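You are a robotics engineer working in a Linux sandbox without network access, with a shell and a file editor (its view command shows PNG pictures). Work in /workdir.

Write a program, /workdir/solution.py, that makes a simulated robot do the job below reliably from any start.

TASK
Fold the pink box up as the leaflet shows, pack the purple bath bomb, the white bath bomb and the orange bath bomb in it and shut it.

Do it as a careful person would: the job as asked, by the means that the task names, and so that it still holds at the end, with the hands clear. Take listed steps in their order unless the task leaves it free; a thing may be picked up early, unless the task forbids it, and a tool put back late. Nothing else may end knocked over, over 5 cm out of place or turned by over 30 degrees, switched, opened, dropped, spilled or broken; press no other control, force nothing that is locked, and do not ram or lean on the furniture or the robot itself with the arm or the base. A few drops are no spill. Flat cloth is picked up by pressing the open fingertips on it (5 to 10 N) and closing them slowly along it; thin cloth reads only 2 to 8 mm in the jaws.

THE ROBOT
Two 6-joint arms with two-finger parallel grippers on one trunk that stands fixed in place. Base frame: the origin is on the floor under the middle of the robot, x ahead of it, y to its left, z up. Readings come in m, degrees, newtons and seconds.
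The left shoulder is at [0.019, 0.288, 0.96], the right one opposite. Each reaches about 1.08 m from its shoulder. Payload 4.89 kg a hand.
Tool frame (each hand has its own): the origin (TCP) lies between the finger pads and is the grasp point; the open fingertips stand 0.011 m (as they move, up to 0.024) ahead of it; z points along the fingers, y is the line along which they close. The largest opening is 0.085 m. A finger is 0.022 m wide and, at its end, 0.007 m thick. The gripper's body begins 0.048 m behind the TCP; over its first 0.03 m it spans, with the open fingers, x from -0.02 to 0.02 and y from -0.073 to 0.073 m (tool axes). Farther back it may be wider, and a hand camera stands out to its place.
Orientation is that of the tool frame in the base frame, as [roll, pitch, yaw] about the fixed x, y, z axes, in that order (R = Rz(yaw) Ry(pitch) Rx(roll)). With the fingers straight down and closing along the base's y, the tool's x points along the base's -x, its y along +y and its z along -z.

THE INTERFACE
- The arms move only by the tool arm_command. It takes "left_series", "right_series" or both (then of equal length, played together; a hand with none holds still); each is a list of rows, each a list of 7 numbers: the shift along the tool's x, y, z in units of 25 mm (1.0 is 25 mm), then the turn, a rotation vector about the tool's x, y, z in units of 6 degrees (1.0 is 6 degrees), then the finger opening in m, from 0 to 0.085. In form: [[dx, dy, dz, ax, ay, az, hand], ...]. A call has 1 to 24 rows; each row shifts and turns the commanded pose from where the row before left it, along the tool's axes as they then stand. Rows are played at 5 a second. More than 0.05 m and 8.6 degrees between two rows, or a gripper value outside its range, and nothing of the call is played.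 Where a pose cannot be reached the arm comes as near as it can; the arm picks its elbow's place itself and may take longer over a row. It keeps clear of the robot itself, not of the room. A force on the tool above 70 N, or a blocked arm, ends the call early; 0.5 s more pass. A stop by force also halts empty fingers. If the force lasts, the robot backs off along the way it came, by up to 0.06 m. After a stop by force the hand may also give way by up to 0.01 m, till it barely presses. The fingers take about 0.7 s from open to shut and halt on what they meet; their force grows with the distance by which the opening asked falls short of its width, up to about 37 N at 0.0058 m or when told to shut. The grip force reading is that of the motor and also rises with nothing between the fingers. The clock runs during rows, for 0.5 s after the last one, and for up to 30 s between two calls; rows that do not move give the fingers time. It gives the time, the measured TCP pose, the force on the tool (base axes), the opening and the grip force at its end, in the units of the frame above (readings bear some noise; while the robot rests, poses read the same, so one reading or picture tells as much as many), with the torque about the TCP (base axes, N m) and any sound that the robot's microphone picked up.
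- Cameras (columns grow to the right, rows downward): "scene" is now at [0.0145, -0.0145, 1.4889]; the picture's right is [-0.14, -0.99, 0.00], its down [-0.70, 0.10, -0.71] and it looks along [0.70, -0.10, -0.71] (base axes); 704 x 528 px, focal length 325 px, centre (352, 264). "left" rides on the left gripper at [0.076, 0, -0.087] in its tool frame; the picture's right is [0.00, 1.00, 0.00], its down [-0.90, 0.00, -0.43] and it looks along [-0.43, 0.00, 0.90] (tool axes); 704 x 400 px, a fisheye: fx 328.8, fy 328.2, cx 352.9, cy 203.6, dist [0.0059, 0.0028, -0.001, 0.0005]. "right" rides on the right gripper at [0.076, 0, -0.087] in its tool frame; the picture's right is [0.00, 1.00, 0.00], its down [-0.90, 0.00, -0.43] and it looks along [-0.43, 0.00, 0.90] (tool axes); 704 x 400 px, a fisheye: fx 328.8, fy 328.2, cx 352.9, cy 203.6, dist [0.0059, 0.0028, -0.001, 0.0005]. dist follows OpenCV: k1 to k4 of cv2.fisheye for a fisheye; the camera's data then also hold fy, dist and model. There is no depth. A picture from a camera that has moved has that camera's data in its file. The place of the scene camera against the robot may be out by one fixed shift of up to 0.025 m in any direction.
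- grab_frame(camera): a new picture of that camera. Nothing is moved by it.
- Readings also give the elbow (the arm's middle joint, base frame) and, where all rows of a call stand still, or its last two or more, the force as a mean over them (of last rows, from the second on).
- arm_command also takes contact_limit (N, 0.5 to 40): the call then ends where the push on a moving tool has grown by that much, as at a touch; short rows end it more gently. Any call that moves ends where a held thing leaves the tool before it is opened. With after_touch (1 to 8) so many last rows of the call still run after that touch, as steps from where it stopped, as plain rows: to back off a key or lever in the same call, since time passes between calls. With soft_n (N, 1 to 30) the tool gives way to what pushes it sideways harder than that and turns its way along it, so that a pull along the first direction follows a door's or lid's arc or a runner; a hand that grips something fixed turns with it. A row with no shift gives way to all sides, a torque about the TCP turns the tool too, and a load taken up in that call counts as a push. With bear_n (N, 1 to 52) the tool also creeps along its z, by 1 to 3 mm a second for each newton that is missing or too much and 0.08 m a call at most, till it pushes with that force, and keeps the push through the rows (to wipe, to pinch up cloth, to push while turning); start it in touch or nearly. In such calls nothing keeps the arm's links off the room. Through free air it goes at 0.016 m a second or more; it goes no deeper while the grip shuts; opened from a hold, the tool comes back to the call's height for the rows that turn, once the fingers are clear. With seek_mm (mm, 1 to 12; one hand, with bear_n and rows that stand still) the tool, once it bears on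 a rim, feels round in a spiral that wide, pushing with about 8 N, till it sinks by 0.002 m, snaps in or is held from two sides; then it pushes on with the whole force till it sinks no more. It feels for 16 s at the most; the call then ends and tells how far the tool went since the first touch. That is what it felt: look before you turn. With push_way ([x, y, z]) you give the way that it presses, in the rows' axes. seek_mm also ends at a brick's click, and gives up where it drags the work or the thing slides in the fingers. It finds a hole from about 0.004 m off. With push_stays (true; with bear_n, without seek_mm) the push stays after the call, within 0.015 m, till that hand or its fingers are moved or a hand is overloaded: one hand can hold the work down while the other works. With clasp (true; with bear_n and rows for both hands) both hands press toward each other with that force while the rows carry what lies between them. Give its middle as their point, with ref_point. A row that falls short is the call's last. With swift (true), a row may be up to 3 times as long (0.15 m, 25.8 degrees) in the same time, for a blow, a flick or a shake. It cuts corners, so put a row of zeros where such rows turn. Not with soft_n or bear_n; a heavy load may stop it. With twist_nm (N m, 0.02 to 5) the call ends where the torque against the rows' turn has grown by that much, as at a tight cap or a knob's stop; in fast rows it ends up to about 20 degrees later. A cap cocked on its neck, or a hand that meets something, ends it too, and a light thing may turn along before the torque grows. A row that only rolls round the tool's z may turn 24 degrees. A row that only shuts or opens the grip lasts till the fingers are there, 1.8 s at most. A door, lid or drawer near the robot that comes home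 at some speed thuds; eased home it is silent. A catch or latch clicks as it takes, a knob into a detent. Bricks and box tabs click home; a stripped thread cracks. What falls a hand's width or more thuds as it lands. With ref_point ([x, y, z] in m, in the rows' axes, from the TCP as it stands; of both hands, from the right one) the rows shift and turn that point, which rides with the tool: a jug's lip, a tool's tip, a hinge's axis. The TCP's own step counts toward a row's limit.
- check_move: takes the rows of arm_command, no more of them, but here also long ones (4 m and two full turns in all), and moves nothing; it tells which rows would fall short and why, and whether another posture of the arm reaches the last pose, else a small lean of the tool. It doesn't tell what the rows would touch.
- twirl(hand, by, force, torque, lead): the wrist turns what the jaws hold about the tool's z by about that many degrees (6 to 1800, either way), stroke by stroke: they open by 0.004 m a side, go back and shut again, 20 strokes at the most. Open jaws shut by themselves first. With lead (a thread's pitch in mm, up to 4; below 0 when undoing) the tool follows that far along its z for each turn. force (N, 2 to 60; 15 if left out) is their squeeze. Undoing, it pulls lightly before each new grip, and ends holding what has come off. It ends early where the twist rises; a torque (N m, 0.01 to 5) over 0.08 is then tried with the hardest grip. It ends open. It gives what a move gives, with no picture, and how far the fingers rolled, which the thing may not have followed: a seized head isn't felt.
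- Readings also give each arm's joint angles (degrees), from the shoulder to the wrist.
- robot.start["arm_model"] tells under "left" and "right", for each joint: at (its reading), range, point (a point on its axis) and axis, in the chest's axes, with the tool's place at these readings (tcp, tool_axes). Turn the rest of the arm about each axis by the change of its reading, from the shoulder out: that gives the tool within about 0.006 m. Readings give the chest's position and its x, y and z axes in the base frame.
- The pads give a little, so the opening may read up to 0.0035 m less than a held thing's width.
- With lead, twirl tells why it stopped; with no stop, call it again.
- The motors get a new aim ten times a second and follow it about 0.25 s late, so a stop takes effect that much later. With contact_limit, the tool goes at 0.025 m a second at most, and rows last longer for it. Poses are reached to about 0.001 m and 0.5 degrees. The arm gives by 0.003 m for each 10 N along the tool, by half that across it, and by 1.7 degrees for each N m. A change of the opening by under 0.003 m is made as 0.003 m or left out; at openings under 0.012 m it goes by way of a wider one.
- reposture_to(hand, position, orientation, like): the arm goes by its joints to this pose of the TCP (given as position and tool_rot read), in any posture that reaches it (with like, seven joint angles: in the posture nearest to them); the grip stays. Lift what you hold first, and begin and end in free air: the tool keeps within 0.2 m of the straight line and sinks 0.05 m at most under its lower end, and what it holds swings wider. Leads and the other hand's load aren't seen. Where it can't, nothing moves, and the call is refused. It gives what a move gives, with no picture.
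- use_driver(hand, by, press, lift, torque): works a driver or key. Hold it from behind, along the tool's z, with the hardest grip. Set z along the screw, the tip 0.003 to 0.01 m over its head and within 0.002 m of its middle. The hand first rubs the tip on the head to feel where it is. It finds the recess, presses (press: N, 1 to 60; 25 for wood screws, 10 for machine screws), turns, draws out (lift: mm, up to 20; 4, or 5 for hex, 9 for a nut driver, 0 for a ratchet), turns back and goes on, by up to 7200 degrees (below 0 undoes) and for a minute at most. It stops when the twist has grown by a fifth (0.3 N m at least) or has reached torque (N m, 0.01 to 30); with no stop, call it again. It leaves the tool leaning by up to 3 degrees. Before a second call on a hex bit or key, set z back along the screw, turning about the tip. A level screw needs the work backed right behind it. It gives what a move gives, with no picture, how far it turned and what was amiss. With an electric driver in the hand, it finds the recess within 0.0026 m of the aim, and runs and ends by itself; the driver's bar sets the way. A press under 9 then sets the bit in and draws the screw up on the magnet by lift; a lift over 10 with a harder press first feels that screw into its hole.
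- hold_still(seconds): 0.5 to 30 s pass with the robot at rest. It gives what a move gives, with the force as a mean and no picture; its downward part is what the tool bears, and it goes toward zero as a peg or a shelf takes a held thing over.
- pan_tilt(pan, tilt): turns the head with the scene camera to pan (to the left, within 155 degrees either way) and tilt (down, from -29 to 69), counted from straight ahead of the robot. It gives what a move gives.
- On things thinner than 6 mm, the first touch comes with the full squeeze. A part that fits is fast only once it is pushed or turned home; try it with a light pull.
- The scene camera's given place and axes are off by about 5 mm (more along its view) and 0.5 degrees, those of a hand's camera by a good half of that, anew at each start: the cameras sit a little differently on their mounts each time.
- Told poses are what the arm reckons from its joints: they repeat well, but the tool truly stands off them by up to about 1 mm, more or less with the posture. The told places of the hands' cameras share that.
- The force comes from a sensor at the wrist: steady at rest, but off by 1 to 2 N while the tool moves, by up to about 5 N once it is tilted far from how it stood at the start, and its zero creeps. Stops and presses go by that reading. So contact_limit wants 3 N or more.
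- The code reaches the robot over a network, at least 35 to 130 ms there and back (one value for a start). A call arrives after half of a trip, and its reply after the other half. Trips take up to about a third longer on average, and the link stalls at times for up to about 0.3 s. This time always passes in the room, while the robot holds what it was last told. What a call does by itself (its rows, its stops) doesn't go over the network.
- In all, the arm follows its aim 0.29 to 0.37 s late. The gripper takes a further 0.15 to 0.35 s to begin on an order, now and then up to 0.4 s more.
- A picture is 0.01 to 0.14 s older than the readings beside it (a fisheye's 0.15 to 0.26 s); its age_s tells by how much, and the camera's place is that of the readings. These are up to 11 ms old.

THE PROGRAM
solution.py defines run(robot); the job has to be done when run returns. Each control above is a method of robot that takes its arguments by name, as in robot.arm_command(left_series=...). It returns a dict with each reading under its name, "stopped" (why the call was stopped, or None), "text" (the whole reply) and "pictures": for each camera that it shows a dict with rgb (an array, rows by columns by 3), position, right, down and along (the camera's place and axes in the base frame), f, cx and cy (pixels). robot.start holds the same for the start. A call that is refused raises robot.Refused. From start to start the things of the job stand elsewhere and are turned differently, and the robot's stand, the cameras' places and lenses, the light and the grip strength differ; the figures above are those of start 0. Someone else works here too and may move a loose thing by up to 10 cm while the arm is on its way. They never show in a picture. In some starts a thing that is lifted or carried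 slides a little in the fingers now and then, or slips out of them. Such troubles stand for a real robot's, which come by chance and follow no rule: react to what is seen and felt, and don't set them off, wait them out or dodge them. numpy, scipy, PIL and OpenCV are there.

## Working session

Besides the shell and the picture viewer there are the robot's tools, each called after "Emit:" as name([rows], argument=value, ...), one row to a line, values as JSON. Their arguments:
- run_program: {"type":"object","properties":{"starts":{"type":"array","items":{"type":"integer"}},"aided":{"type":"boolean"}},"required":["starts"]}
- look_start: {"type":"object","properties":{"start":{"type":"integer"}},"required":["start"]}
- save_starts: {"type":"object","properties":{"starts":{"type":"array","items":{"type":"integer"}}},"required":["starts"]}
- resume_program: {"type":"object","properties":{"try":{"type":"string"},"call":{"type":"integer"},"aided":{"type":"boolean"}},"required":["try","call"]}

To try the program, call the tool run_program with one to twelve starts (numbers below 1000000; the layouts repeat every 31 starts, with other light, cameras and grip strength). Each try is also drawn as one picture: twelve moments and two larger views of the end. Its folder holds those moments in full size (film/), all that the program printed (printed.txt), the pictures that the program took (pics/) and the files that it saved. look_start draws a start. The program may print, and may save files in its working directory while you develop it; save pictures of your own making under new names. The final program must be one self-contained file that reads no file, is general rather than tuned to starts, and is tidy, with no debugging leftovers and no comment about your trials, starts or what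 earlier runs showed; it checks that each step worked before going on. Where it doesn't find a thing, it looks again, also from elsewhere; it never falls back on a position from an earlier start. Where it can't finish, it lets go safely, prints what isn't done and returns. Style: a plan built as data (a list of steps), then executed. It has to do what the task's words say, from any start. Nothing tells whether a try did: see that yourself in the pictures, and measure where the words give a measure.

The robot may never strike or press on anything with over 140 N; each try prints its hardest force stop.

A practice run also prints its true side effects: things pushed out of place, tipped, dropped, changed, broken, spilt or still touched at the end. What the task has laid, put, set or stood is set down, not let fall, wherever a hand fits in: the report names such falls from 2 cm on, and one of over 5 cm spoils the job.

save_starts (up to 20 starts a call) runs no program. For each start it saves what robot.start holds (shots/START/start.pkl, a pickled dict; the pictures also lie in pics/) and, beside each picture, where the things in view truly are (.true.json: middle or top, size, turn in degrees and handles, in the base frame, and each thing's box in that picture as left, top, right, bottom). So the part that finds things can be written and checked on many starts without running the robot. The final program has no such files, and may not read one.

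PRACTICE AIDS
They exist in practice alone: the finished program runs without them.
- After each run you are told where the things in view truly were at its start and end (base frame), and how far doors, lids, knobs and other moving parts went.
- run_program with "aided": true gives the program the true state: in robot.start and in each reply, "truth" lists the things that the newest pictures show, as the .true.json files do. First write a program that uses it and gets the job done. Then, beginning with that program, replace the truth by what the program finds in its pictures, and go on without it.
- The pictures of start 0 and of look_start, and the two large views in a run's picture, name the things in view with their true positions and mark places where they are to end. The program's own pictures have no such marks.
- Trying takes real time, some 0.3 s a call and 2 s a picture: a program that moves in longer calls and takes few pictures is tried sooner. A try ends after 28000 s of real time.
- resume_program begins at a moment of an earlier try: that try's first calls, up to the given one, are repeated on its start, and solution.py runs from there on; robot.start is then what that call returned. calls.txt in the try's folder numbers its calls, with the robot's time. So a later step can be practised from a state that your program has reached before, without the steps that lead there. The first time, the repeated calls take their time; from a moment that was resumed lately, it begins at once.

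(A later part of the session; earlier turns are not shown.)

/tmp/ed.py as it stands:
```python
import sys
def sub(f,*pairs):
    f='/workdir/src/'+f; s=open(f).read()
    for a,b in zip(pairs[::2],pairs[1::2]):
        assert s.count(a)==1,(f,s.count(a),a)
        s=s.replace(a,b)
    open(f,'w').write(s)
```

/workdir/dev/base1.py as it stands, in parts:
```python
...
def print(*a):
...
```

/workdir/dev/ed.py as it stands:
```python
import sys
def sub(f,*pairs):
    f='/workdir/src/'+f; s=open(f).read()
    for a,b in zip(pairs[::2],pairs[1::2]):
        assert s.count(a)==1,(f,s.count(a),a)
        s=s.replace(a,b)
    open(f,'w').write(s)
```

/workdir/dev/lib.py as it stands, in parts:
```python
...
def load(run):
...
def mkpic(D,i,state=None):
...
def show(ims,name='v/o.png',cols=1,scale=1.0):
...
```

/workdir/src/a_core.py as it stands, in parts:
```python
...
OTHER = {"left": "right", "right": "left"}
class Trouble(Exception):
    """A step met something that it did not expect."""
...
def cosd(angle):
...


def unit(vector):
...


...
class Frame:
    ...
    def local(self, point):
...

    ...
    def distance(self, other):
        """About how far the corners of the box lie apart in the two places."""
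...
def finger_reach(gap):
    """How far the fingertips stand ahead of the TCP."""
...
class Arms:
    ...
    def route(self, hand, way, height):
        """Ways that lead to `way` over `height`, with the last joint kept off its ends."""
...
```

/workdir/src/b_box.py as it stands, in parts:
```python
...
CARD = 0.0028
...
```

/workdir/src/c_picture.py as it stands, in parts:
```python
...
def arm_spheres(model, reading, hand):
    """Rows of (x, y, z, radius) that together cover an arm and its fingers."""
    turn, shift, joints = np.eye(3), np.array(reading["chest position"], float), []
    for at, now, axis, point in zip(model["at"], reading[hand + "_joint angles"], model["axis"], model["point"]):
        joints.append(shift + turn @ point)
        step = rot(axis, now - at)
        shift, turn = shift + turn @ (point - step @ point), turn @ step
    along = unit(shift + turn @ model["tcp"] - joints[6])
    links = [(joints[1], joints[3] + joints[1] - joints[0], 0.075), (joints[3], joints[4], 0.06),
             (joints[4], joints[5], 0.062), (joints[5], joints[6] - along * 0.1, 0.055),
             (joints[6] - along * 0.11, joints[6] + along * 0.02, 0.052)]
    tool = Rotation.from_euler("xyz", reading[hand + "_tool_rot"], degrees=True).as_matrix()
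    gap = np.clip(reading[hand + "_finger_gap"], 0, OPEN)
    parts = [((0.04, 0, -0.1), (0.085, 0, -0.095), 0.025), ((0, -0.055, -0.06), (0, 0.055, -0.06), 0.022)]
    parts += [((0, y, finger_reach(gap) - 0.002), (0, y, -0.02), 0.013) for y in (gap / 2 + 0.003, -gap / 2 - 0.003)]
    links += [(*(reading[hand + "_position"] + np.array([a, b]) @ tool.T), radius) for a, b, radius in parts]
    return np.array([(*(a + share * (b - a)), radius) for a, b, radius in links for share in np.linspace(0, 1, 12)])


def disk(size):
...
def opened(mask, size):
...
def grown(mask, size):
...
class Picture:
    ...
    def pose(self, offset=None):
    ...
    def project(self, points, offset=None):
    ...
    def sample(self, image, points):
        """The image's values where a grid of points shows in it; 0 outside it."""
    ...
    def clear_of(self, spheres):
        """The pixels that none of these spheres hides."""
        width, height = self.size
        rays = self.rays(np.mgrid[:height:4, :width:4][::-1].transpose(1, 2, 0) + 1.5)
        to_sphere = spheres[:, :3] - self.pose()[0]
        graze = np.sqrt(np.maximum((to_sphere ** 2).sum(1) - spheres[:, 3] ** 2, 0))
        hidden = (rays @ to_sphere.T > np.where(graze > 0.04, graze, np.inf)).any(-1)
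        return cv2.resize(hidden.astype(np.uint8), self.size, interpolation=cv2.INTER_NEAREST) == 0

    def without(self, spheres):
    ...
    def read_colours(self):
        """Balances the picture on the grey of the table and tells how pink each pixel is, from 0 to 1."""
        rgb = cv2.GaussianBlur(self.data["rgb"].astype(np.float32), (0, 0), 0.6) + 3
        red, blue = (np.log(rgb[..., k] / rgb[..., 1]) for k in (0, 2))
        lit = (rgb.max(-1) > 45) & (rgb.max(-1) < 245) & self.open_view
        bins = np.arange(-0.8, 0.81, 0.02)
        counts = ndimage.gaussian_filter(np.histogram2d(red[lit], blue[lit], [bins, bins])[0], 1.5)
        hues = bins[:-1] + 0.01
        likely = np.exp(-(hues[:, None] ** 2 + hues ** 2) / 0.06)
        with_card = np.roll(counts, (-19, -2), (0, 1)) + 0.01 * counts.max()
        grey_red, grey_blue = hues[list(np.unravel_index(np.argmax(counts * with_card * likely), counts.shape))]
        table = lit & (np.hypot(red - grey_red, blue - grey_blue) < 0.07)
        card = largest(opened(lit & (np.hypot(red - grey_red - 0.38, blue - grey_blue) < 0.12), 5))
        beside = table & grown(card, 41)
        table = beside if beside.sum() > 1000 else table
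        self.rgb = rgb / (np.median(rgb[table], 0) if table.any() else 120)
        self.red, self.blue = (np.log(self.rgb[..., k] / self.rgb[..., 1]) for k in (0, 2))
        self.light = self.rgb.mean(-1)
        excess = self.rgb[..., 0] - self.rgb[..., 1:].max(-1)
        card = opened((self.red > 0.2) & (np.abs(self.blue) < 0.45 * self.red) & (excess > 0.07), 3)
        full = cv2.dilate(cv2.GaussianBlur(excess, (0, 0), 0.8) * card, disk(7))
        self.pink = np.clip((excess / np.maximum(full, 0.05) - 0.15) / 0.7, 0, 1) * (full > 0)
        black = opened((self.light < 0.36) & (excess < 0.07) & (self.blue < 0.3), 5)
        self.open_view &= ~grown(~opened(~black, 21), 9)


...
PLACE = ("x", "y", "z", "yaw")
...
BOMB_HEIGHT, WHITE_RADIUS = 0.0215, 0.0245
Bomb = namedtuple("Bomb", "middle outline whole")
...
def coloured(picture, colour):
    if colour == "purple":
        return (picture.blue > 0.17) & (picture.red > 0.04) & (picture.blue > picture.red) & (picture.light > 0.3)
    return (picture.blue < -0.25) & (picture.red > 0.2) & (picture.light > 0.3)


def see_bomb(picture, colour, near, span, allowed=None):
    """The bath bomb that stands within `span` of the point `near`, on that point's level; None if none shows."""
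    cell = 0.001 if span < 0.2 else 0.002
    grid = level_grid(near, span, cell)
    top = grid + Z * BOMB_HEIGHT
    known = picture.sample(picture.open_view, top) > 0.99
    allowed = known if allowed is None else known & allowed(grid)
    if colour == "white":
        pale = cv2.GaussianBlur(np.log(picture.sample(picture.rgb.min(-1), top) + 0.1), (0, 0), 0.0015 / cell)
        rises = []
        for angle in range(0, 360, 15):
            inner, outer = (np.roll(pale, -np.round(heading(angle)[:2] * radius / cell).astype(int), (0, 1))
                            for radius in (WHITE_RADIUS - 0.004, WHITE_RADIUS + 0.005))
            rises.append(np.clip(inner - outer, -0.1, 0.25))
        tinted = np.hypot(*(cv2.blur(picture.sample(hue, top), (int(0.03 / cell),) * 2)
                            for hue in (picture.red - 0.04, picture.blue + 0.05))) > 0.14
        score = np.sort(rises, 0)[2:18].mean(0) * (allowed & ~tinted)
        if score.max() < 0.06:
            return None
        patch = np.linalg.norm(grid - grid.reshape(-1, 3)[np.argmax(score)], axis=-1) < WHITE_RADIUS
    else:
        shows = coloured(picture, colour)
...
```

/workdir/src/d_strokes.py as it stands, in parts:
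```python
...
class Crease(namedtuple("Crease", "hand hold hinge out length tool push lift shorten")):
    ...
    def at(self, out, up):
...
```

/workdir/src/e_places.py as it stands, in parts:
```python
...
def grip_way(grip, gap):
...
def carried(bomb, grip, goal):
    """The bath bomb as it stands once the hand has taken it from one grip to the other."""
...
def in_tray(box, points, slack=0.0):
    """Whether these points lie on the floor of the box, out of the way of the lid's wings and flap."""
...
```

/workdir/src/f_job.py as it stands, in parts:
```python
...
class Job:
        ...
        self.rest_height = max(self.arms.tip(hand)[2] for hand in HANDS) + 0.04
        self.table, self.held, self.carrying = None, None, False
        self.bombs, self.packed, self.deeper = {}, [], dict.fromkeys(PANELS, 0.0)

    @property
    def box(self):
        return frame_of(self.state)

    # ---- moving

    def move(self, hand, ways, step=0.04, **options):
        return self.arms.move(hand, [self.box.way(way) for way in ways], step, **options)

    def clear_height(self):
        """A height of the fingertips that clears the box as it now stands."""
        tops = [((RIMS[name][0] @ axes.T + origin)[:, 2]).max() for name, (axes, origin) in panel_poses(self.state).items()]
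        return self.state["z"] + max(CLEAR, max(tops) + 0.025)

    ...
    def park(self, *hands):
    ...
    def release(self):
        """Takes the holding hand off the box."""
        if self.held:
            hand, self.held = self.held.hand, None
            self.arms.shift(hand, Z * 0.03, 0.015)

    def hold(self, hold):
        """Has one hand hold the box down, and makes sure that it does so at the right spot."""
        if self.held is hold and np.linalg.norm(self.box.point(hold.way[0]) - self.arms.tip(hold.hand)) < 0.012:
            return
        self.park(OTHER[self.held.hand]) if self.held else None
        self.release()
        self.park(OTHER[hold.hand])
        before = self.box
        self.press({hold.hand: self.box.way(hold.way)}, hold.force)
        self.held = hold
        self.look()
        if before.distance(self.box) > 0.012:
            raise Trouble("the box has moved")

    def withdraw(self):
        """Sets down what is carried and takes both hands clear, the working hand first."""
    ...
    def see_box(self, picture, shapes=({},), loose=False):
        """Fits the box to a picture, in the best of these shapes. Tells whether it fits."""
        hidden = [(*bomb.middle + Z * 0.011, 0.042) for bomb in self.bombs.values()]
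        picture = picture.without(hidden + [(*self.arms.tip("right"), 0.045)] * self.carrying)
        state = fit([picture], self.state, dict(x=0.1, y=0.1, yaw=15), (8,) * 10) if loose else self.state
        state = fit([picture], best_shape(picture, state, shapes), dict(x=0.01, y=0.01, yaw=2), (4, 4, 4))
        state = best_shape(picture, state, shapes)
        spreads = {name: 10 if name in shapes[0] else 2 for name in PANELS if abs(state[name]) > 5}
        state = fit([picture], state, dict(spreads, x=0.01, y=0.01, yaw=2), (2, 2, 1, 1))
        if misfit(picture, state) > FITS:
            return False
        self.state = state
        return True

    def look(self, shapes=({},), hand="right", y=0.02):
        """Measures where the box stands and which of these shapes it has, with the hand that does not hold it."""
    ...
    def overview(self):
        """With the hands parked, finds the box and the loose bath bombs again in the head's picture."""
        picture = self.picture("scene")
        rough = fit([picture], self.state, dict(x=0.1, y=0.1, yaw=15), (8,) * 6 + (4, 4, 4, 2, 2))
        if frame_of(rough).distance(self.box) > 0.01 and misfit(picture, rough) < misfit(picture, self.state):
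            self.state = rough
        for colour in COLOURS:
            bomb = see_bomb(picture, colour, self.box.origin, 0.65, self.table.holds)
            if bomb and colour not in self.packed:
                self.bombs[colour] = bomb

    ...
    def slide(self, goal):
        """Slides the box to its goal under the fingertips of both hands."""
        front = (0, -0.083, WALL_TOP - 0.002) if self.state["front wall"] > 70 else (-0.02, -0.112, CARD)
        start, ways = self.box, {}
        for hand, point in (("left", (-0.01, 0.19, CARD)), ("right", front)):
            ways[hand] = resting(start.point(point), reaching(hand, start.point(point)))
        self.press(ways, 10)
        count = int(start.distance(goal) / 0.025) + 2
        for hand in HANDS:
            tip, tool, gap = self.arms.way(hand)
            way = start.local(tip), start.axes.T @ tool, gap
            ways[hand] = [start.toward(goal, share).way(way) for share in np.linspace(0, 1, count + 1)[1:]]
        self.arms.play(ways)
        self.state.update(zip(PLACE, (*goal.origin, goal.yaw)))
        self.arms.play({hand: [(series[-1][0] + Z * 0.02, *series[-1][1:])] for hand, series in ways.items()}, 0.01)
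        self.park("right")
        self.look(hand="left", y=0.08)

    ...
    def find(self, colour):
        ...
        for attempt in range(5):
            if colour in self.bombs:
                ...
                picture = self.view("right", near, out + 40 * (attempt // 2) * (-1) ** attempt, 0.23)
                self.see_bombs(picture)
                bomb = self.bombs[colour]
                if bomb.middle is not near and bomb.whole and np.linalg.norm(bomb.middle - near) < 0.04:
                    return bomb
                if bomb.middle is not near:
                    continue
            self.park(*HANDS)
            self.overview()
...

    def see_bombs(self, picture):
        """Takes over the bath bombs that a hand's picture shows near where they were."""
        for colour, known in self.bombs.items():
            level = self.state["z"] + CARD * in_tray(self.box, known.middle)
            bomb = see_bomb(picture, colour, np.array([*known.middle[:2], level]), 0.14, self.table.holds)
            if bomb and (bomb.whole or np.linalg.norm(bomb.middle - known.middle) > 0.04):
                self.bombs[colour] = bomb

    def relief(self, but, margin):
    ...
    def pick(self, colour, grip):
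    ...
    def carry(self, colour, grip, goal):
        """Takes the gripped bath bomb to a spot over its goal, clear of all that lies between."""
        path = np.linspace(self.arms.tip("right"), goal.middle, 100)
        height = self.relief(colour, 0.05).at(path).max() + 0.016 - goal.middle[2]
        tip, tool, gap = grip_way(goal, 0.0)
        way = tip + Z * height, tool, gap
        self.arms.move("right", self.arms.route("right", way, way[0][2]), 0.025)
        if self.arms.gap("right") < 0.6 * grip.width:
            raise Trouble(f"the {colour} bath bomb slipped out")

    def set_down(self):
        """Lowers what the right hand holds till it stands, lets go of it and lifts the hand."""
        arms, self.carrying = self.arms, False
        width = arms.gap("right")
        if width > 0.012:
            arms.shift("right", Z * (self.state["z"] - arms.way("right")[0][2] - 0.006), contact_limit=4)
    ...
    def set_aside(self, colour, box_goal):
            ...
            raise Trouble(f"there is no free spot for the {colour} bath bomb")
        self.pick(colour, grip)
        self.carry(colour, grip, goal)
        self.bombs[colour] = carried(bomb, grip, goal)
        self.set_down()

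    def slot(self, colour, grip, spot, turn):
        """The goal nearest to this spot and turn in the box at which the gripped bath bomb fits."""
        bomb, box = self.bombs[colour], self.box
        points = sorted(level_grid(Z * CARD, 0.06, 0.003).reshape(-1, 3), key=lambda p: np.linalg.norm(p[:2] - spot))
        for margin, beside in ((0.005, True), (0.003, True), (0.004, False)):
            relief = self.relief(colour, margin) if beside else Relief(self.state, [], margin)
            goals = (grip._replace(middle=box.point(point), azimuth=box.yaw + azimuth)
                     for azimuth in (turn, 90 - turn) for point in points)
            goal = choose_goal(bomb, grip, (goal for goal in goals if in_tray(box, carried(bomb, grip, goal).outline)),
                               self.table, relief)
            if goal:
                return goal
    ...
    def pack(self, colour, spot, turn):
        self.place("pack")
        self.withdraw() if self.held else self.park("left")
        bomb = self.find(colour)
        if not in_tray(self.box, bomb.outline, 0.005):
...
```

```bash
cd /workdir; ./lg | cut -c1-200
```

```text
#### /workdir/runs/047_start5
== 8 roll the front wall over and lock it (call 157, real 43s)
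  158 399s travel<travel r[-0.9 -149.5 96.3] F[-0.1 -0.9 1.4] g0 box[0.6 3.8]-0.3 ns:88 fs:87 nbe:87 nfe:88 fbe:87 ffe:88 FW:52 wt:40 iw:74
  159 402s lock_front<action r[-1.0 -150.4 21.5] F[0.0 -1.0 1.7] g0 box[0.8 3.8]-0.2 
  160 407s lock_front<action r[-0.8 -42.7 39.1] F[-0.4 7.4 12.8] g0 box[1.2 5.8]0.2 ns:90 fs:90 ffe:89 FW:82 wt:25 iw:106
  161 409s lock_front<action r[29.8 -53.5 51.1] F[0.9 3.5 0.9] g71 box[0.5 3.1]-0.4 FW:86 wt:40 iw:102
  162 412s lock_front<action r[30.8 -77.4 42.9] F[1.5 6.7 2.6] g71 box[0.8 -2.2]-0.1 nfe:90 ffe:90 FW:90 wt:60 iw:120
  163 415s lock_front<action r[31.2 -77.1 34.6] F[-2.3 4.6 23.7] g72 box[0.7 -2.6]-0.1 FW:90 wt:81 iw:99 heard: click, click
  164 417s lock_front<action l[0.3 23.4 5.1] F[-2.2 0.7 3.4] g0 r[30.8 -68.4 43.9] F[2.3 1.2 -0.6] g70 box[0.8 -2.1]-0.1 wt:80 stopped in row 4 (right hand): the held thing left the tool; the commande
  165 419s lock_front<action l[0.3 23.4 3.8] F[-2.2 -1.8 45.0] g0 r[31.9 -46.1 57.8] F[2.1 0.9 -0.3] g70 box[0.8 -2.1]-0.1 
  166 423s view<look r[10.6 -110.3 181.4] F[-0.3 -0.4 -0.1] g0 box[0.8 -1.9]-0.0 
 * see right ok mis0.000 @(0.698,0.097,0.7399,3.6) err[-1.4 1.3 -0.1]-0.08 ns:88/90 fs:89 nbe:86/87 nfe:89 fbe:85/87 ffe:89 FW:90 wt:80 iw:99 cpu0.6
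== 9 crease the near wing (call 167, real 80s)
  168 427s travel<park r[-167.0 -447.4 335.4] F[0.1 -0.5 0.3] g0 
  169 428s release<hold l[-3.2 24.4 13.9] F[-1.9 0.4 0.9] g0 
  170 431s travel<park l[-121.2 272.0 336.5] F[-0.6 0.0 0.4] g0 
  171 436s travel<press r[2.8 188.9 76.8] F[0.2 -1.6 2.2] g0 
  172 439s press<hold r[-0.2 190.2 11.1] F[-0.1 -1.3 2.0] g0 
  173 441s press<hold r[1.0 190.5 3.5] F[-8.6 -6.8 30.5] g0 
  174 442s press<hold r[1.0 190.5 3.4] F[-1.0 -1.1 38.8] g0 
  175 446s view<look l[10.9 299.9 181.9] F[-1.0 0.4 -0.1] g0 
 * see left ok mis0.000 @(0.697,0.097,0.7399,3.8) err[0.0 0.7 -0.1]0.26 ns:89 fs:89 nbe:86/87 nfe:89 fbe:85/87 ffe:89 FW:91 wt:80 iw:99 cpu0.5
  177 450s travel<travel l[-132.2 224.5 91.7] F[0.3 0.5 0.7] g0 
  178 451s prise<fold l[-132.8 224.7 7.1] F[-0.8 0.4 1.2] g0 
  179 453s prise<fold l[-124.2 224.4 2.0] F[-8.6 1.5 3.5] g0 
  180 454s prise<fold l[-123.8 224.2 2.0] F[-13.4 -0.3 5.0] g0 
  181 457s prise<fold l[-99.2 224.6 38.5] F[-16.2 -0.0 18.0] g0 nw:61
  182 458s fold<action l[-133.9 224.6 36.7] F[-0.7 0.6 0.3] g0 nw:27
  183 462s fold<action l[-83.0 224.2 37.1] F[-4.6 -0.7 2.9] g0 nw:95
  184 464s fold<action l[-139.8 224.3 93.4] F[-1.6 0.1 0.5] g0 nw:47
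  185 468s view<look l[11.0 299.8 181.2] F[-0.4 0.3 0.5] g0 
 * see left ok mis0.000 @(0.698,0.096,0.7399,3.2) err[0.1 0.4 -0.1]0.23 ns:89 fs:89 nw:44/47 nbe:86/87 nfe:89 fbe:85/87 ffe:89 FW:91 wt:80 iw:99 cpu0.7
== 10 fold up the far wing (call 186, real 135s)
  187 472s travel<travel l[131.7 225.2 92.6] F[-1.4 0.4 0.8] g0 
  188 474s prise<fold l[132.8 223.6 7.3] F[-1.2 0.3 0.7] g0 
  189 475s prise<fold l[125.5 224.1 2.8] F[9.4 -0.4 4.1] g0 
  190 479s prise<fold l[100.8 224.8 39.3] F[9.6 0.8 11.0] g0 fw:61
  191 480s fold<action l[134.2 224.0 36.7] F[-0.7 0.7 0.8] g0 fw:28
  192 485s fold<action l[55.1 224.6 18.8] F[-0.5 0.1 5.9] g0 fw:151
  193 496s wait<fold l[54.6 224.7 17.8] F[0.0 0.5 4.7] g0 r[0.5 190.7 3.6] F[-0.3 -2.0 38.7] g0 fw:153
  194 498s fold<action l[114.2 223.7 92.7] F[-1.7 -0.3 0.7] g0 fw:91
  195 502s view<look l[10.3 299.5 180.5] F[0.1 0.6 0.5] g0 
 * see left ok mis0.000 @(0.698,0.097,0.7399,3.7) err[0.2 0.7 -0.1]0.18 ns:89 fs:89 nw:44/47 fw:90/91 nbe:86/87 nfe:89 fbe:85/87 ffe:89 FW:91 wt:80 iw:99 cpu0.9
== 11 fold up the flap (call 196, real 176s)
  197 505s travel<travel l[0.1 356.2 89.7] F[-0.5 0.3 0.0] g0 
  198 506s prise<fold l[-0.2 355.5 4.3] F[0.4 0.7 -0.4] g0 
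  199 508s prise<fold l[0.1 347.9 -0.1] F[-1.2 8.7 1.5] g0 
  200 509s prise<fold l[0.3 347.6 -0.1] F[-1.1 13.4 1.2] g0 
  201 512s prise<fold l[0.2 323.2 37.2] F[-5.1 12.7 16.4] g0 flap:63
  202 514s fold<action l[-0.0 357.0 33.9] F[-0.7 0.1 0.6] g0 flap:29
  203 519s fold<action l[0.3 274.9 11.5] F[0.8 1.1 3.7] g0 flap:162
  204 529s wait<fold l[0.1 275.4 11.1] F[1.0 -0.2 3.3] g0 r[2.3 189.6 3.3] F[-0.6 -3.3 38.8] g0 flap:164
  205 532s fold<action l[-0.5 337.4 90.6] F[-0.2 0.5 0.2] g0 flap:98
  206 534s view<look l[10.8 299.9 182.0] F[-0.2 0.4 0.0] g0 
 * see left ok mis0.000 @(0.697,0.097,0.7399,3.6) err[0.2 1.3 -0.1]0.30 ns:89 fs:89 nw:44/47 fw:90/91 flap:100/98 nbe:86/87 nfe:89 fbe:85/87 ffe:89 FW:91 wt:80 iw:99 cpu0.9
== 12 pack the purple bath bomb (call 207, real 217s)
  208 537s travel<park l[-120.4 271.2 336.9] F[-0.6 0.0 0.4] g0 
  209 542s travel<park r[-166.8 -446.9 337.1] F[-0.2 -0.9 0.2] g0 box[-1.3 -2.2]-0.2 
  210 545s view<find r[3.5 -287.9 112.4] F[-0.2 -1.1 0.9] g0 box[-1.4 -2.4]-0.4 
 * bombs p[-21 -294]e[-8 -0] w[218 -415]parte[116 -119] o[290 -241]e[-3 2]
 * pick purple az50 lean0 w49
  212 546s travel<pick r[-30.1 -293.6 36.1] F[-0.3 -0.3 0.7] g61 box[-1.4 -2.4]-0.4 
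  213 548s pick<pack r[-29.4 -292.9 6.4] F[-0.3 -0.8 0.8] g61 box[-1.4 -2.4]-0.4 
  214 550s pick<pack r[-29.5 -292.8 4.1] F[-0.4 -0.8 0.9] g49 box[-1.4 -2.4]-0.4 
 * carry to [39.0 -12.0 2.8] az0
  215 554s carry<pack r[39.6 -12.1 73.9] F[-0.8 -1.3 -0.1] g49 box[-1.5 -2.3]-0.3 
  216 558s set_down<pack l[-119.2 271.3 336.6] F[0.1 0.2 0.2] g0 r[40.0 -12.2 7.3] F[-0.0 -0.7 1.1] g49 box[-1.5 -2.3]-0.3  TOUCH2r
  217 560s set_down<pack r[40.0 -12.2 9.0] F[-0.6 -0.5 0.4] g58 box[-1.5 -2.3]-0.3 
  218 561s set_down<pack r[39.8 -12.0 39.1] F[-0.1 -0.8 -0.1] g58 box[-1.5 -2.3]-0.3 
  219 564s view<look r[11.2 20.1 181.7] F[0.0 -1.0 0.3] g0 box[-1.5 -2.3]-0.3 
 * see right ok mis0.000 @(0.695,0.096,0.7399,3.6) err[-1.1 1.6 -0.1]0.29 ns:89 fs:89 nw:45 fw:90/91 flap:99 nbe:87 nfe:89 fbe:86 ffe:89 FW:90 wt:80 iw:99 cpu0.7
 * bombs p[48 -17]e[-6 4] w[112 -289]parte[-1 -1] o[292 -240]e[-3 2]
== 13 pack the white bath bomb (call 220, real 255s)
  221 568s view<find r[135.0 -284.3 113.4] F[-0.5 -0.8 0.0] g0 box[1.1 -1.7]-0.3 
 * bombs p[48 -17]e[-6 4] w[108 -290]e[-5 -2] o[292 -240]e[-3 2]
 * pick white az0 lean0 w48
  223 569s travel<pick r[108.2 -290.2 36.0] F[-0.3 -0.7 0.2] g60 box[1.1 -1.7]-0.3 
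  224 571s pick<pack r[107.4 -290.2 6.1] F[-0.3 -0.8 0.2] g60 box[1.1 -1.7]-0.3 
  225 573s pick<pack r[107.4 -290.3 3.9] F[-0.5 -0.8 0.2] g48 box[1.1 -1.7]-0.3 
 * carry to [0.0 54.0 2.8] az90
  226 578s carry<pack r[-1.8 53.3 74.7] F[-0.4 -0.9 -0.3] g48 
  227 581s set_down<pack l[-116.8 271.7 336.6] F[-0.1 1.1 0.2] g0 r[-1.4 53.8 7.1] F[-0.5 -0.7 1.5] g48  TOUCH2r
  228 583s set_down<pack r[-1.4 53.8 8.9] F[-0.6 -0.9 0.7] g57 
  229 585s set_down<pack r[-1.5 53.6 39.3] F[-0.6 -0.9 -0.1] g57 
  230 589s view<look r[10.8 20.1 181.3] F[-0.4 -0.8 -0.4] g0 
 * see right ok mis0.000 @(0.695,0.096,0.7399,3.6) err[-1.1 1.6 -0.1]0.32 ns:89 fs:89 nw:45 fw:90/91 flap:98 nbe:87 nfe:89 fbe:87 ffe:89 FW:90 wt:80 iw:99 cpu0.6
 * bombs p[48 -17]e[-5 4] w[-7 58]e[-6 -0] o[292 -240]e[-3 2]
== 14 pack the orange bath bomb (call 231, real 294s)
  232 594s view<find r[275.8 -244.1 114.6] F[0.6 0.4 0.4] g0 box[0.9 -1.8]-0.2 
 * bombs p[48 -17]e[-5 4] w[-7 58]e[-6 -0] o[292 -240]e[-3 2]
  234 597s travel<park r[-163.0 -448.2 335.2] F[-0.4 -1.0 0.2] g0 
 * bombs p[48 -17]e[-5 4] w[-7 58]e[-6 -0] o[292 -240]e[-3 2]
  236 602s view<find r[275.6 -245.3 112.5] F[0.9 -0.2 0.5] g0 box[0.9 -1.8]-0.2 
 * bombs p[48 -17]e[-5 4] w[-7 58]e[-6 -0] o[294 -245]e[-1 -3]
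  238 604s view<find r[279.0 -248.8 114.9] F[1.1 0.5 -0.1] g0 
 * bombs p[48 -17]e[-5 4] w[-7 58]e[-6 -0] o[294 -247]e[-0 -5]
 * pick orange az30 lean28 w23
  240 605s travel<pick r[299.8 -247.0 40.1] F[1.8 0.2 1.0] g34 box[0.9 -1.8]-0.2 
  241 607s pick<set_aside l[-116.7 271.8 336.6] F[-0.7 0.5 1.0] g0 r[300.8 -246.8 26.1] F[1.7 0.5 2.1] g34 box[0.9 -1.8]-0.2  TOUCH1r
!! Trouble the fingers met something over the orange bath bomb
== end real 324s {'fs': 89.2, 'nw': 46.7, 'fw': 91.2, 'flap': 97.8, 'nbe': 87.2, 'nfe': 89.6, 'fbe': 87.1, 'FW': 89.5, 'wt': 79.7, 'iw': 99.4, 'lid': -0.0}
```

```bash
cd /workdir && cat > dev/ob.py <<'E'
exec(open('/workdir/dev/lib.py').read())
# ob.py run call,call : bombs as seen (green) and true middle (red)
D=load(sys.argv[1]); P=D['pics']; ims=[]
for c in map(int,sys.argv[2].split(',')):
    i=min(range(len(P)),key=lambda k:abs(P[k]['call']-c)); p=mkpic(D,i); im=p.data['rgb'].copy(); im[~p.open_view]//=2
    for col,b in P[i]['bombs'].items():
        b=Bomb(*b); r=see_bomb(p,col,b.middle,0.14); t=P[i]['truth'].get(col+' bath bomb')
        if r:
            cv2.polylines(im,[np.round(p.project(r.outline+Z*BOMB_HEIGHT)*16).astype(np.int32)],True,(0,255,0),1,shift=4)
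            print(c,col,r.whole,t and (np.round((r.middle-t['centre'])*1000),t['size'],t['yaw']))
        if t: cv2.circle(im,tuple(np.round(p.project(np.array(t['centre'])+Z*0.011)).astype(int)),2,(255,0,0),-1)
    m=np.dstack([coloured(p,'orange')*255,p.pink*100,coloured(p,'purple')*255]).astype(np.uint8)
    ims.append(np.hstack([im,m]))
show(ims)
E
python3 dev/ob.py 047 211,222,231,233
```

```text
211 purple True (array([ -8.,  -0., -10.]), [0.054, 0.066, 0.021], -72.0)
211 white False (array([ 116., -119.,  -11.]), [0.049, 0.049, 0.022], 148.0)
222 white True (array([ -5.,  -2., -11.]), [0.049, 0.049, 0.022], 148.0)
231 purple True (array([ -5.,   4., -10.]), [0.054, 0.066, 0.021], -118.0)
231 white True (array([ -6.,  -0., -11.]), [0.049, 0.049, 0.022], -119.0)
231 orange False (array([ -7.,   4., -10.]), [0.063, 0.043, 0.021], -159.0)
233 orange False (array([ -2.,  -2., -10.]), [0.063, 0.043, 0.021], -159.0)
```

View /workdir/v/o.png

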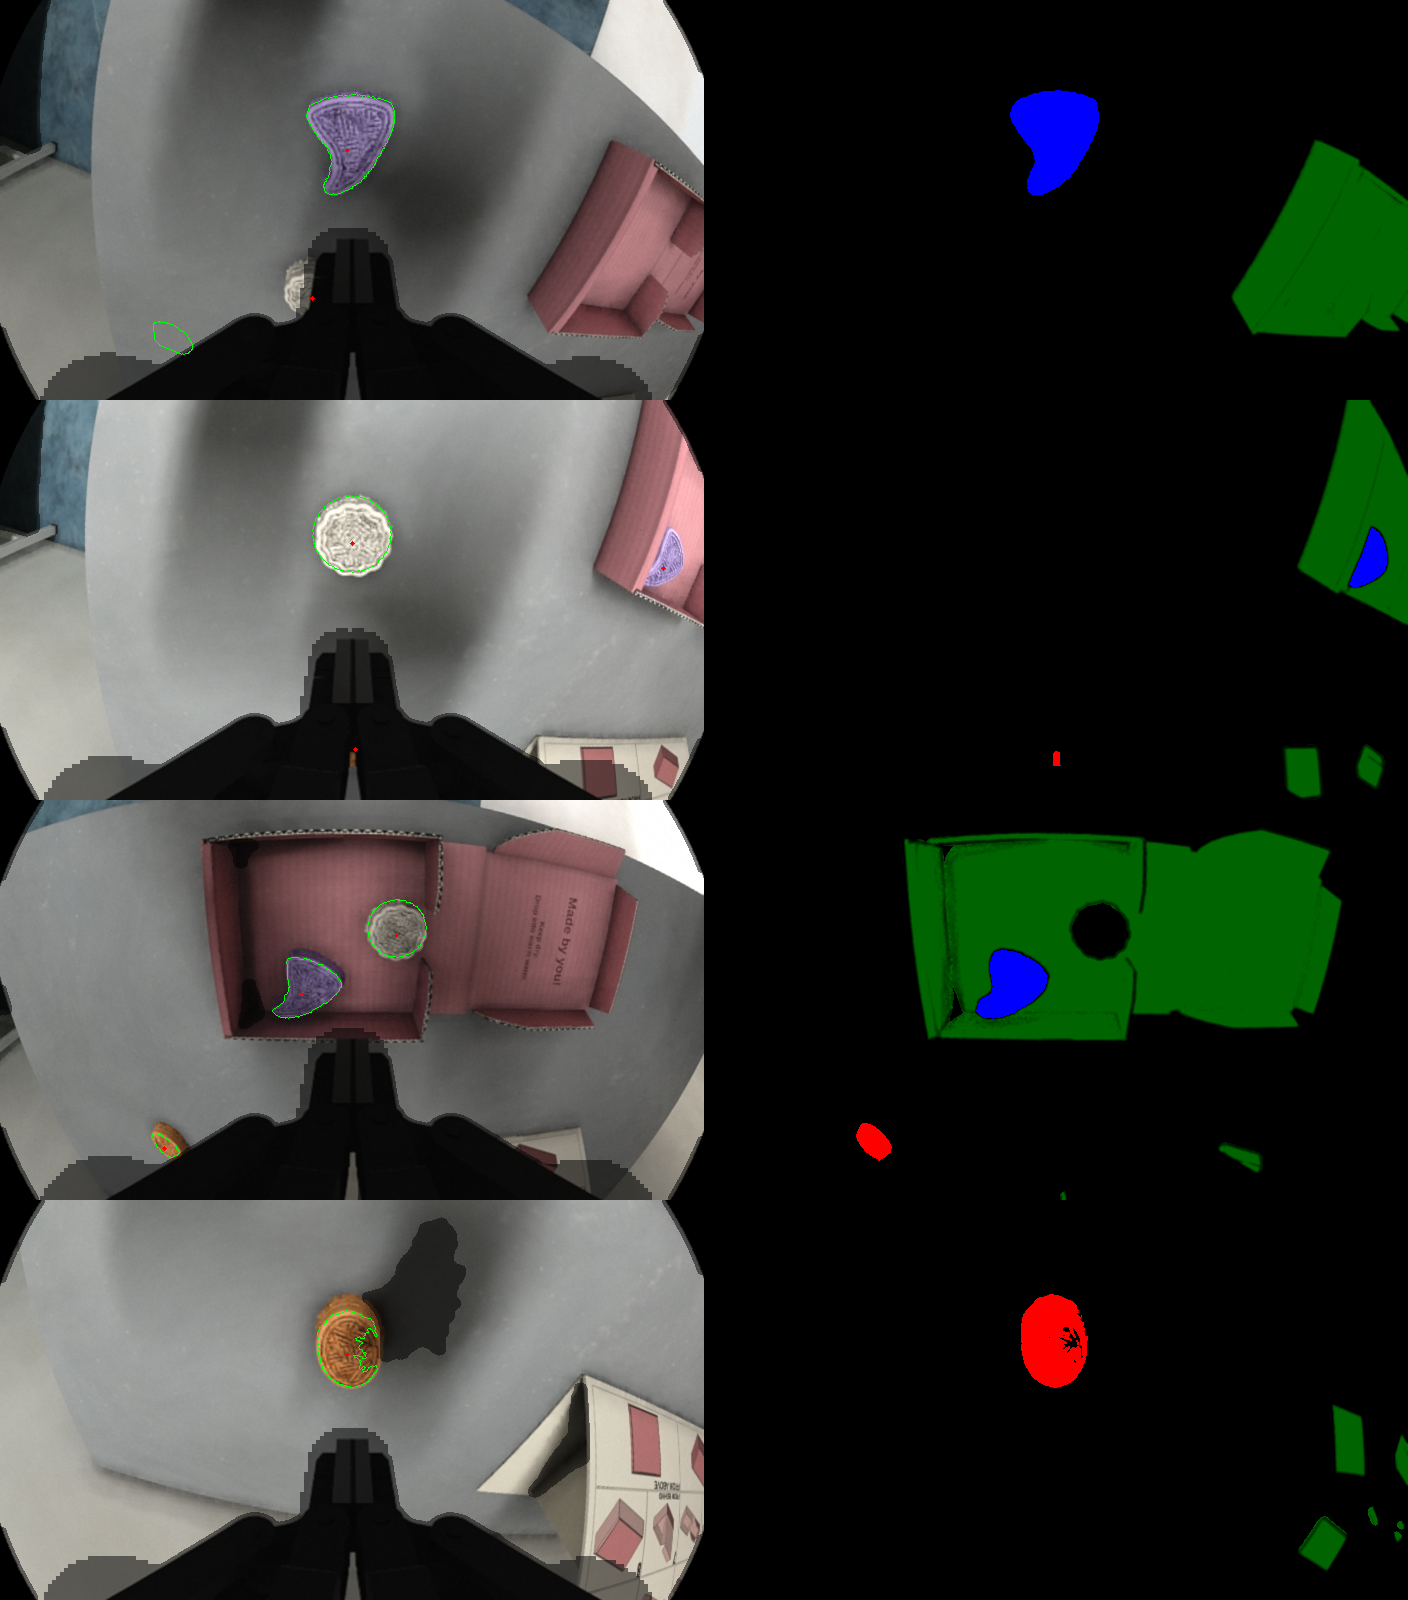

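```bash
cd /workdir && python3 - <<'E'
exec(open('/workdir/dev/ed.py').read())
sub('c_picture.py',
'''    parts = [((0.04, 0, -0.1), (0.085, 0, -0.095), 0.025), ((0, -0.055, -0.06), (0, 0.055, -0.06), 0.022)]
    parts += [((0, y, finger_reach(gap) - 0.002), (0, y, -0.02), 0.013) for y in (gap / 2 + 0.003, -gap / 2 - 0.003)]
''','''    parts = [((0.04, 0, -0.1), (0.085, 0, -0.095), 0.025), ((0, -0.055, -0.06), (0, 0.055, -0.06), 0.022)]
    for side in (-1, 1):
        pad = np.array([0, side * (gap / 2 + 0.003), finger_reach(gap) - 0.002])
        knuckle = pad + (0, side * 0.012, -0.047)
        parts += [(pad, pad - Z * 0.04, 0.013), (knuckle, (0, side * 0.05, -0.06), 0.02)]
''',
'''        hidden = (rays @ to_sphere.T > np.where(graze > 0.04, graze, np.inf)).any(-1)
''','''        hidden = (rays @ to_sphere.T > np.where(graze > 0.04, graze, np.inf)).any(-1)
        hidden |= rays @ self.pose()[1][:, 2] < cosd(61)   # the rim of a fisheye's picture
''',
'''        self.open_view &= ~grown(~opened(~black, 21), 9)''','''        self.open_view &= ~grown(black & grown(~self.open_view, 21), 7)   # what the spheres miss of the grippers''',
'''(picture.blue > picture.red) & (picture.light > 0.3)''','''(picture.blue > picture.red) & (picture.light > 0.13)''',
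'''(picture.red > 0.2) & (picture.light > 0.3)''','''(picture.red > 0.2) & (picture.light > 0.13)''',
'''        pale = cv2.GaussianBlur(np.log(picture.sample(picture.rgb.min(-1), top) + 0.1), (0, 0), 0.0015 / cell)
''','''        upper, lower = (np.log(picture.sample(picture.rgb.min(-1), level) + 0.1) for level in (top, grid))
        pale = np.where(known, cv2.GaussianBlur((upper + np.minimum(upper, lower)) / 2, (0, 0), 0.0015 / cell), np.nan)
''',
'rises.append(np.clip(inner - outer, -0.1, 0.25))','rises.append(np.nan_to_num(np.clip(inner - outer, -0.1, 0.25)))')
sub('f_job.py',
'''    # ---- moving
''','''    def adopt(self, state):
        """Takes over a new state of the box; what is packed goes along with it."""
        old, self.state = self.box, state
        for colour in self.packed:
            self.bombs[colour] = Bomb(*(self.box.point(old.local(points)) for points in self.bombs[colour][:2]), True)

    # ---- moving
''',
'''            return False
        self.state = state
''','''            return False
        self.adopt(state)
''',
'''            self.state = rough
''','''            self.adopt(rough)
''',
'self.state.update(zip(PLACE, (*goal.origin, goal.yaw)))','self.adopt({**self.state, **dict(zip(PLACE, (*goal.origin, goal.yaw)))})',
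'''        """Takes over the bath bombs that a hand's picture shows near where they were."""
        for colour, known in self.bombs.items():
            level = self.state["z"] + CARD * in_tray(self.box, known.middle)
            bomb = see_bomb(picture, colour, np.array([*known.middle[:2], level]), 0.14, self.table.holds)
            if bomb and (bomb.whole or np.linalg.norm(bomb.middle - known.middle) > 0.04):
                self.bombs[colour] = bomb
''','''        """Takes over the bath bombs that a hand's picture shows near where they were. Gives their colours."""
        seen = []
        for colour, known in self.bombs.items():
            near = np.array([*known.middle[:2], self.state["z"] + CARD * in_tray(self.box, known.middle)])
            steep = unit(picture.pose()[0] - near)[2] > 0.6
            if steep and picture.sample(picture.open_view, known.outline[None]).min() > 0.5:
                bomb = see_bomb(picture, colour, near, 0.14, self.table.holds)
                if bomb and (bomb.whole or np.linalg.norm(bomb.middle - near) > 0.04):
                    self.bombs[colour] = bomb
                    seen.append(colour)
        return seen
''',
'''                self.see_bombs(picture)
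                bomb = self.bombs[colour]
                if bomb.middle is not near and bomb.whole and np.linalg.norm(bomb.middle - near) < 0.04:
                    return bomb
                if bomb.middle is not near:
                    continue
''','''                if colour in self.see_bombs(picture):
                    if self.bombs[colour].whole and np.linalg.norm(self.bombs[colour].middle - near) < 0.04:
                        return self.bombs[colour]
                    continue
''',
'''        path = np.linspace(self.arms.tip("right"), goal.middle, 100)
        height = self.relief(colour, 0.05).at(path).max() + 0.016 - goal.middle[2]
        tip, tool, gap = grip_way(goal, 0.0)
        way = tip + Z * height, tool, gap
        self.arms.move("right", self.arms.route("right", way, way[0][2]), 0.025)
        if self.arms.gap("right") < 0.6 * grip.width:
            raise Trouble(f"the {colour} bath bomb slipped out")
''','''        tip, tool, gap = grip_way(goal, 0.0)
        path = np.linspace(self.arms.tip("right"), tip, 100)
        low = self.state["z"] + BOMB_HEIGHT + CARD
        heights = np.maximum(self.relief(colour, 0.06).at(path), low)
        legs = [(np.argmax(heights > low) - 1, low)] if heights[:20].max() <= low < heights.max() else []
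        for end, height in legs + [(-1, heights.max())]:
            point = np.array([*path[end, :2], height + 0.014 + tip[2] - goal.middle[2]])
            self.arms.move("right", self.arms.route("right", (point, tool, gap), point[2]), 0.025)
            if self.arms.gap("right") < 0.6 * grip.width:
                raise Trouble(f"the {colour} bath bomb slipped out")
''',
'''        self.withdraw() if self.held else self.park("left")
''','''        if self.held:
            self.withdraw()
        self.park("left")
''',
'''        self.park(OTHER[self.held.hand]) if self.held else None
''','''        if self.held:
            self.park(OTHER[self.held.hand])
''',
'''            self.pick(colour, grip)
            self.carry(colour, grip, goal)
            self.bombs[colour] = carried(bomb, grip, goal)
            self.set_down()
            self.see_bombs(self.look())
''','''            self.pick(colour, grip)
            for _ in range(3):
                self.carry(colour, grip, goal)
                before, picture = self.box, self.picture("right")
                if not (self.see_box(picture) or self.see_box(picture, loose=True)):
                    self.look()
                elif before.distance(self.box) < 0.004:
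                    break
                goal = goal._replace(middle=self.box.point(before.local(goal.middle)),
                                     azimuth=goal.azimuth + self.box.yaw - before.yaw)
            else:
                raise Trouble("the box does not stay in its place")
            self.bombs[colour] = carried(bomb, grip, goal)
            self.set_down()
            self.see_bombs(self.look())
''')
E
python3 dev/ob.py 047 211,222,231,233; ./build strict resume=047_start5:207
```

```text
211 purple True (array([ -8.,  -0., -10.]), [0.054, 0.066, 0.021], -72.0)
211 white False (array([-95., 118., -11.]), [0.049, 0.049, 0.022], 148.0)
222 white True (array([ -4.,  -2., -11.]), [0.049, 0.049, 0.022], 148.0)
231 purple True (array([ -5.,   4., -10.]), [0.054, 0.066, 0.021], -118.0)
231 white True (array([ -5.,  -0., -11.]), [0.049, 0.049, 0.022], -119.0)
233 orange True (array([ -3.,   1., -10.]), [0.063, 0.043, 0.021], -159.0)
1744 lines 228964 bytes
```

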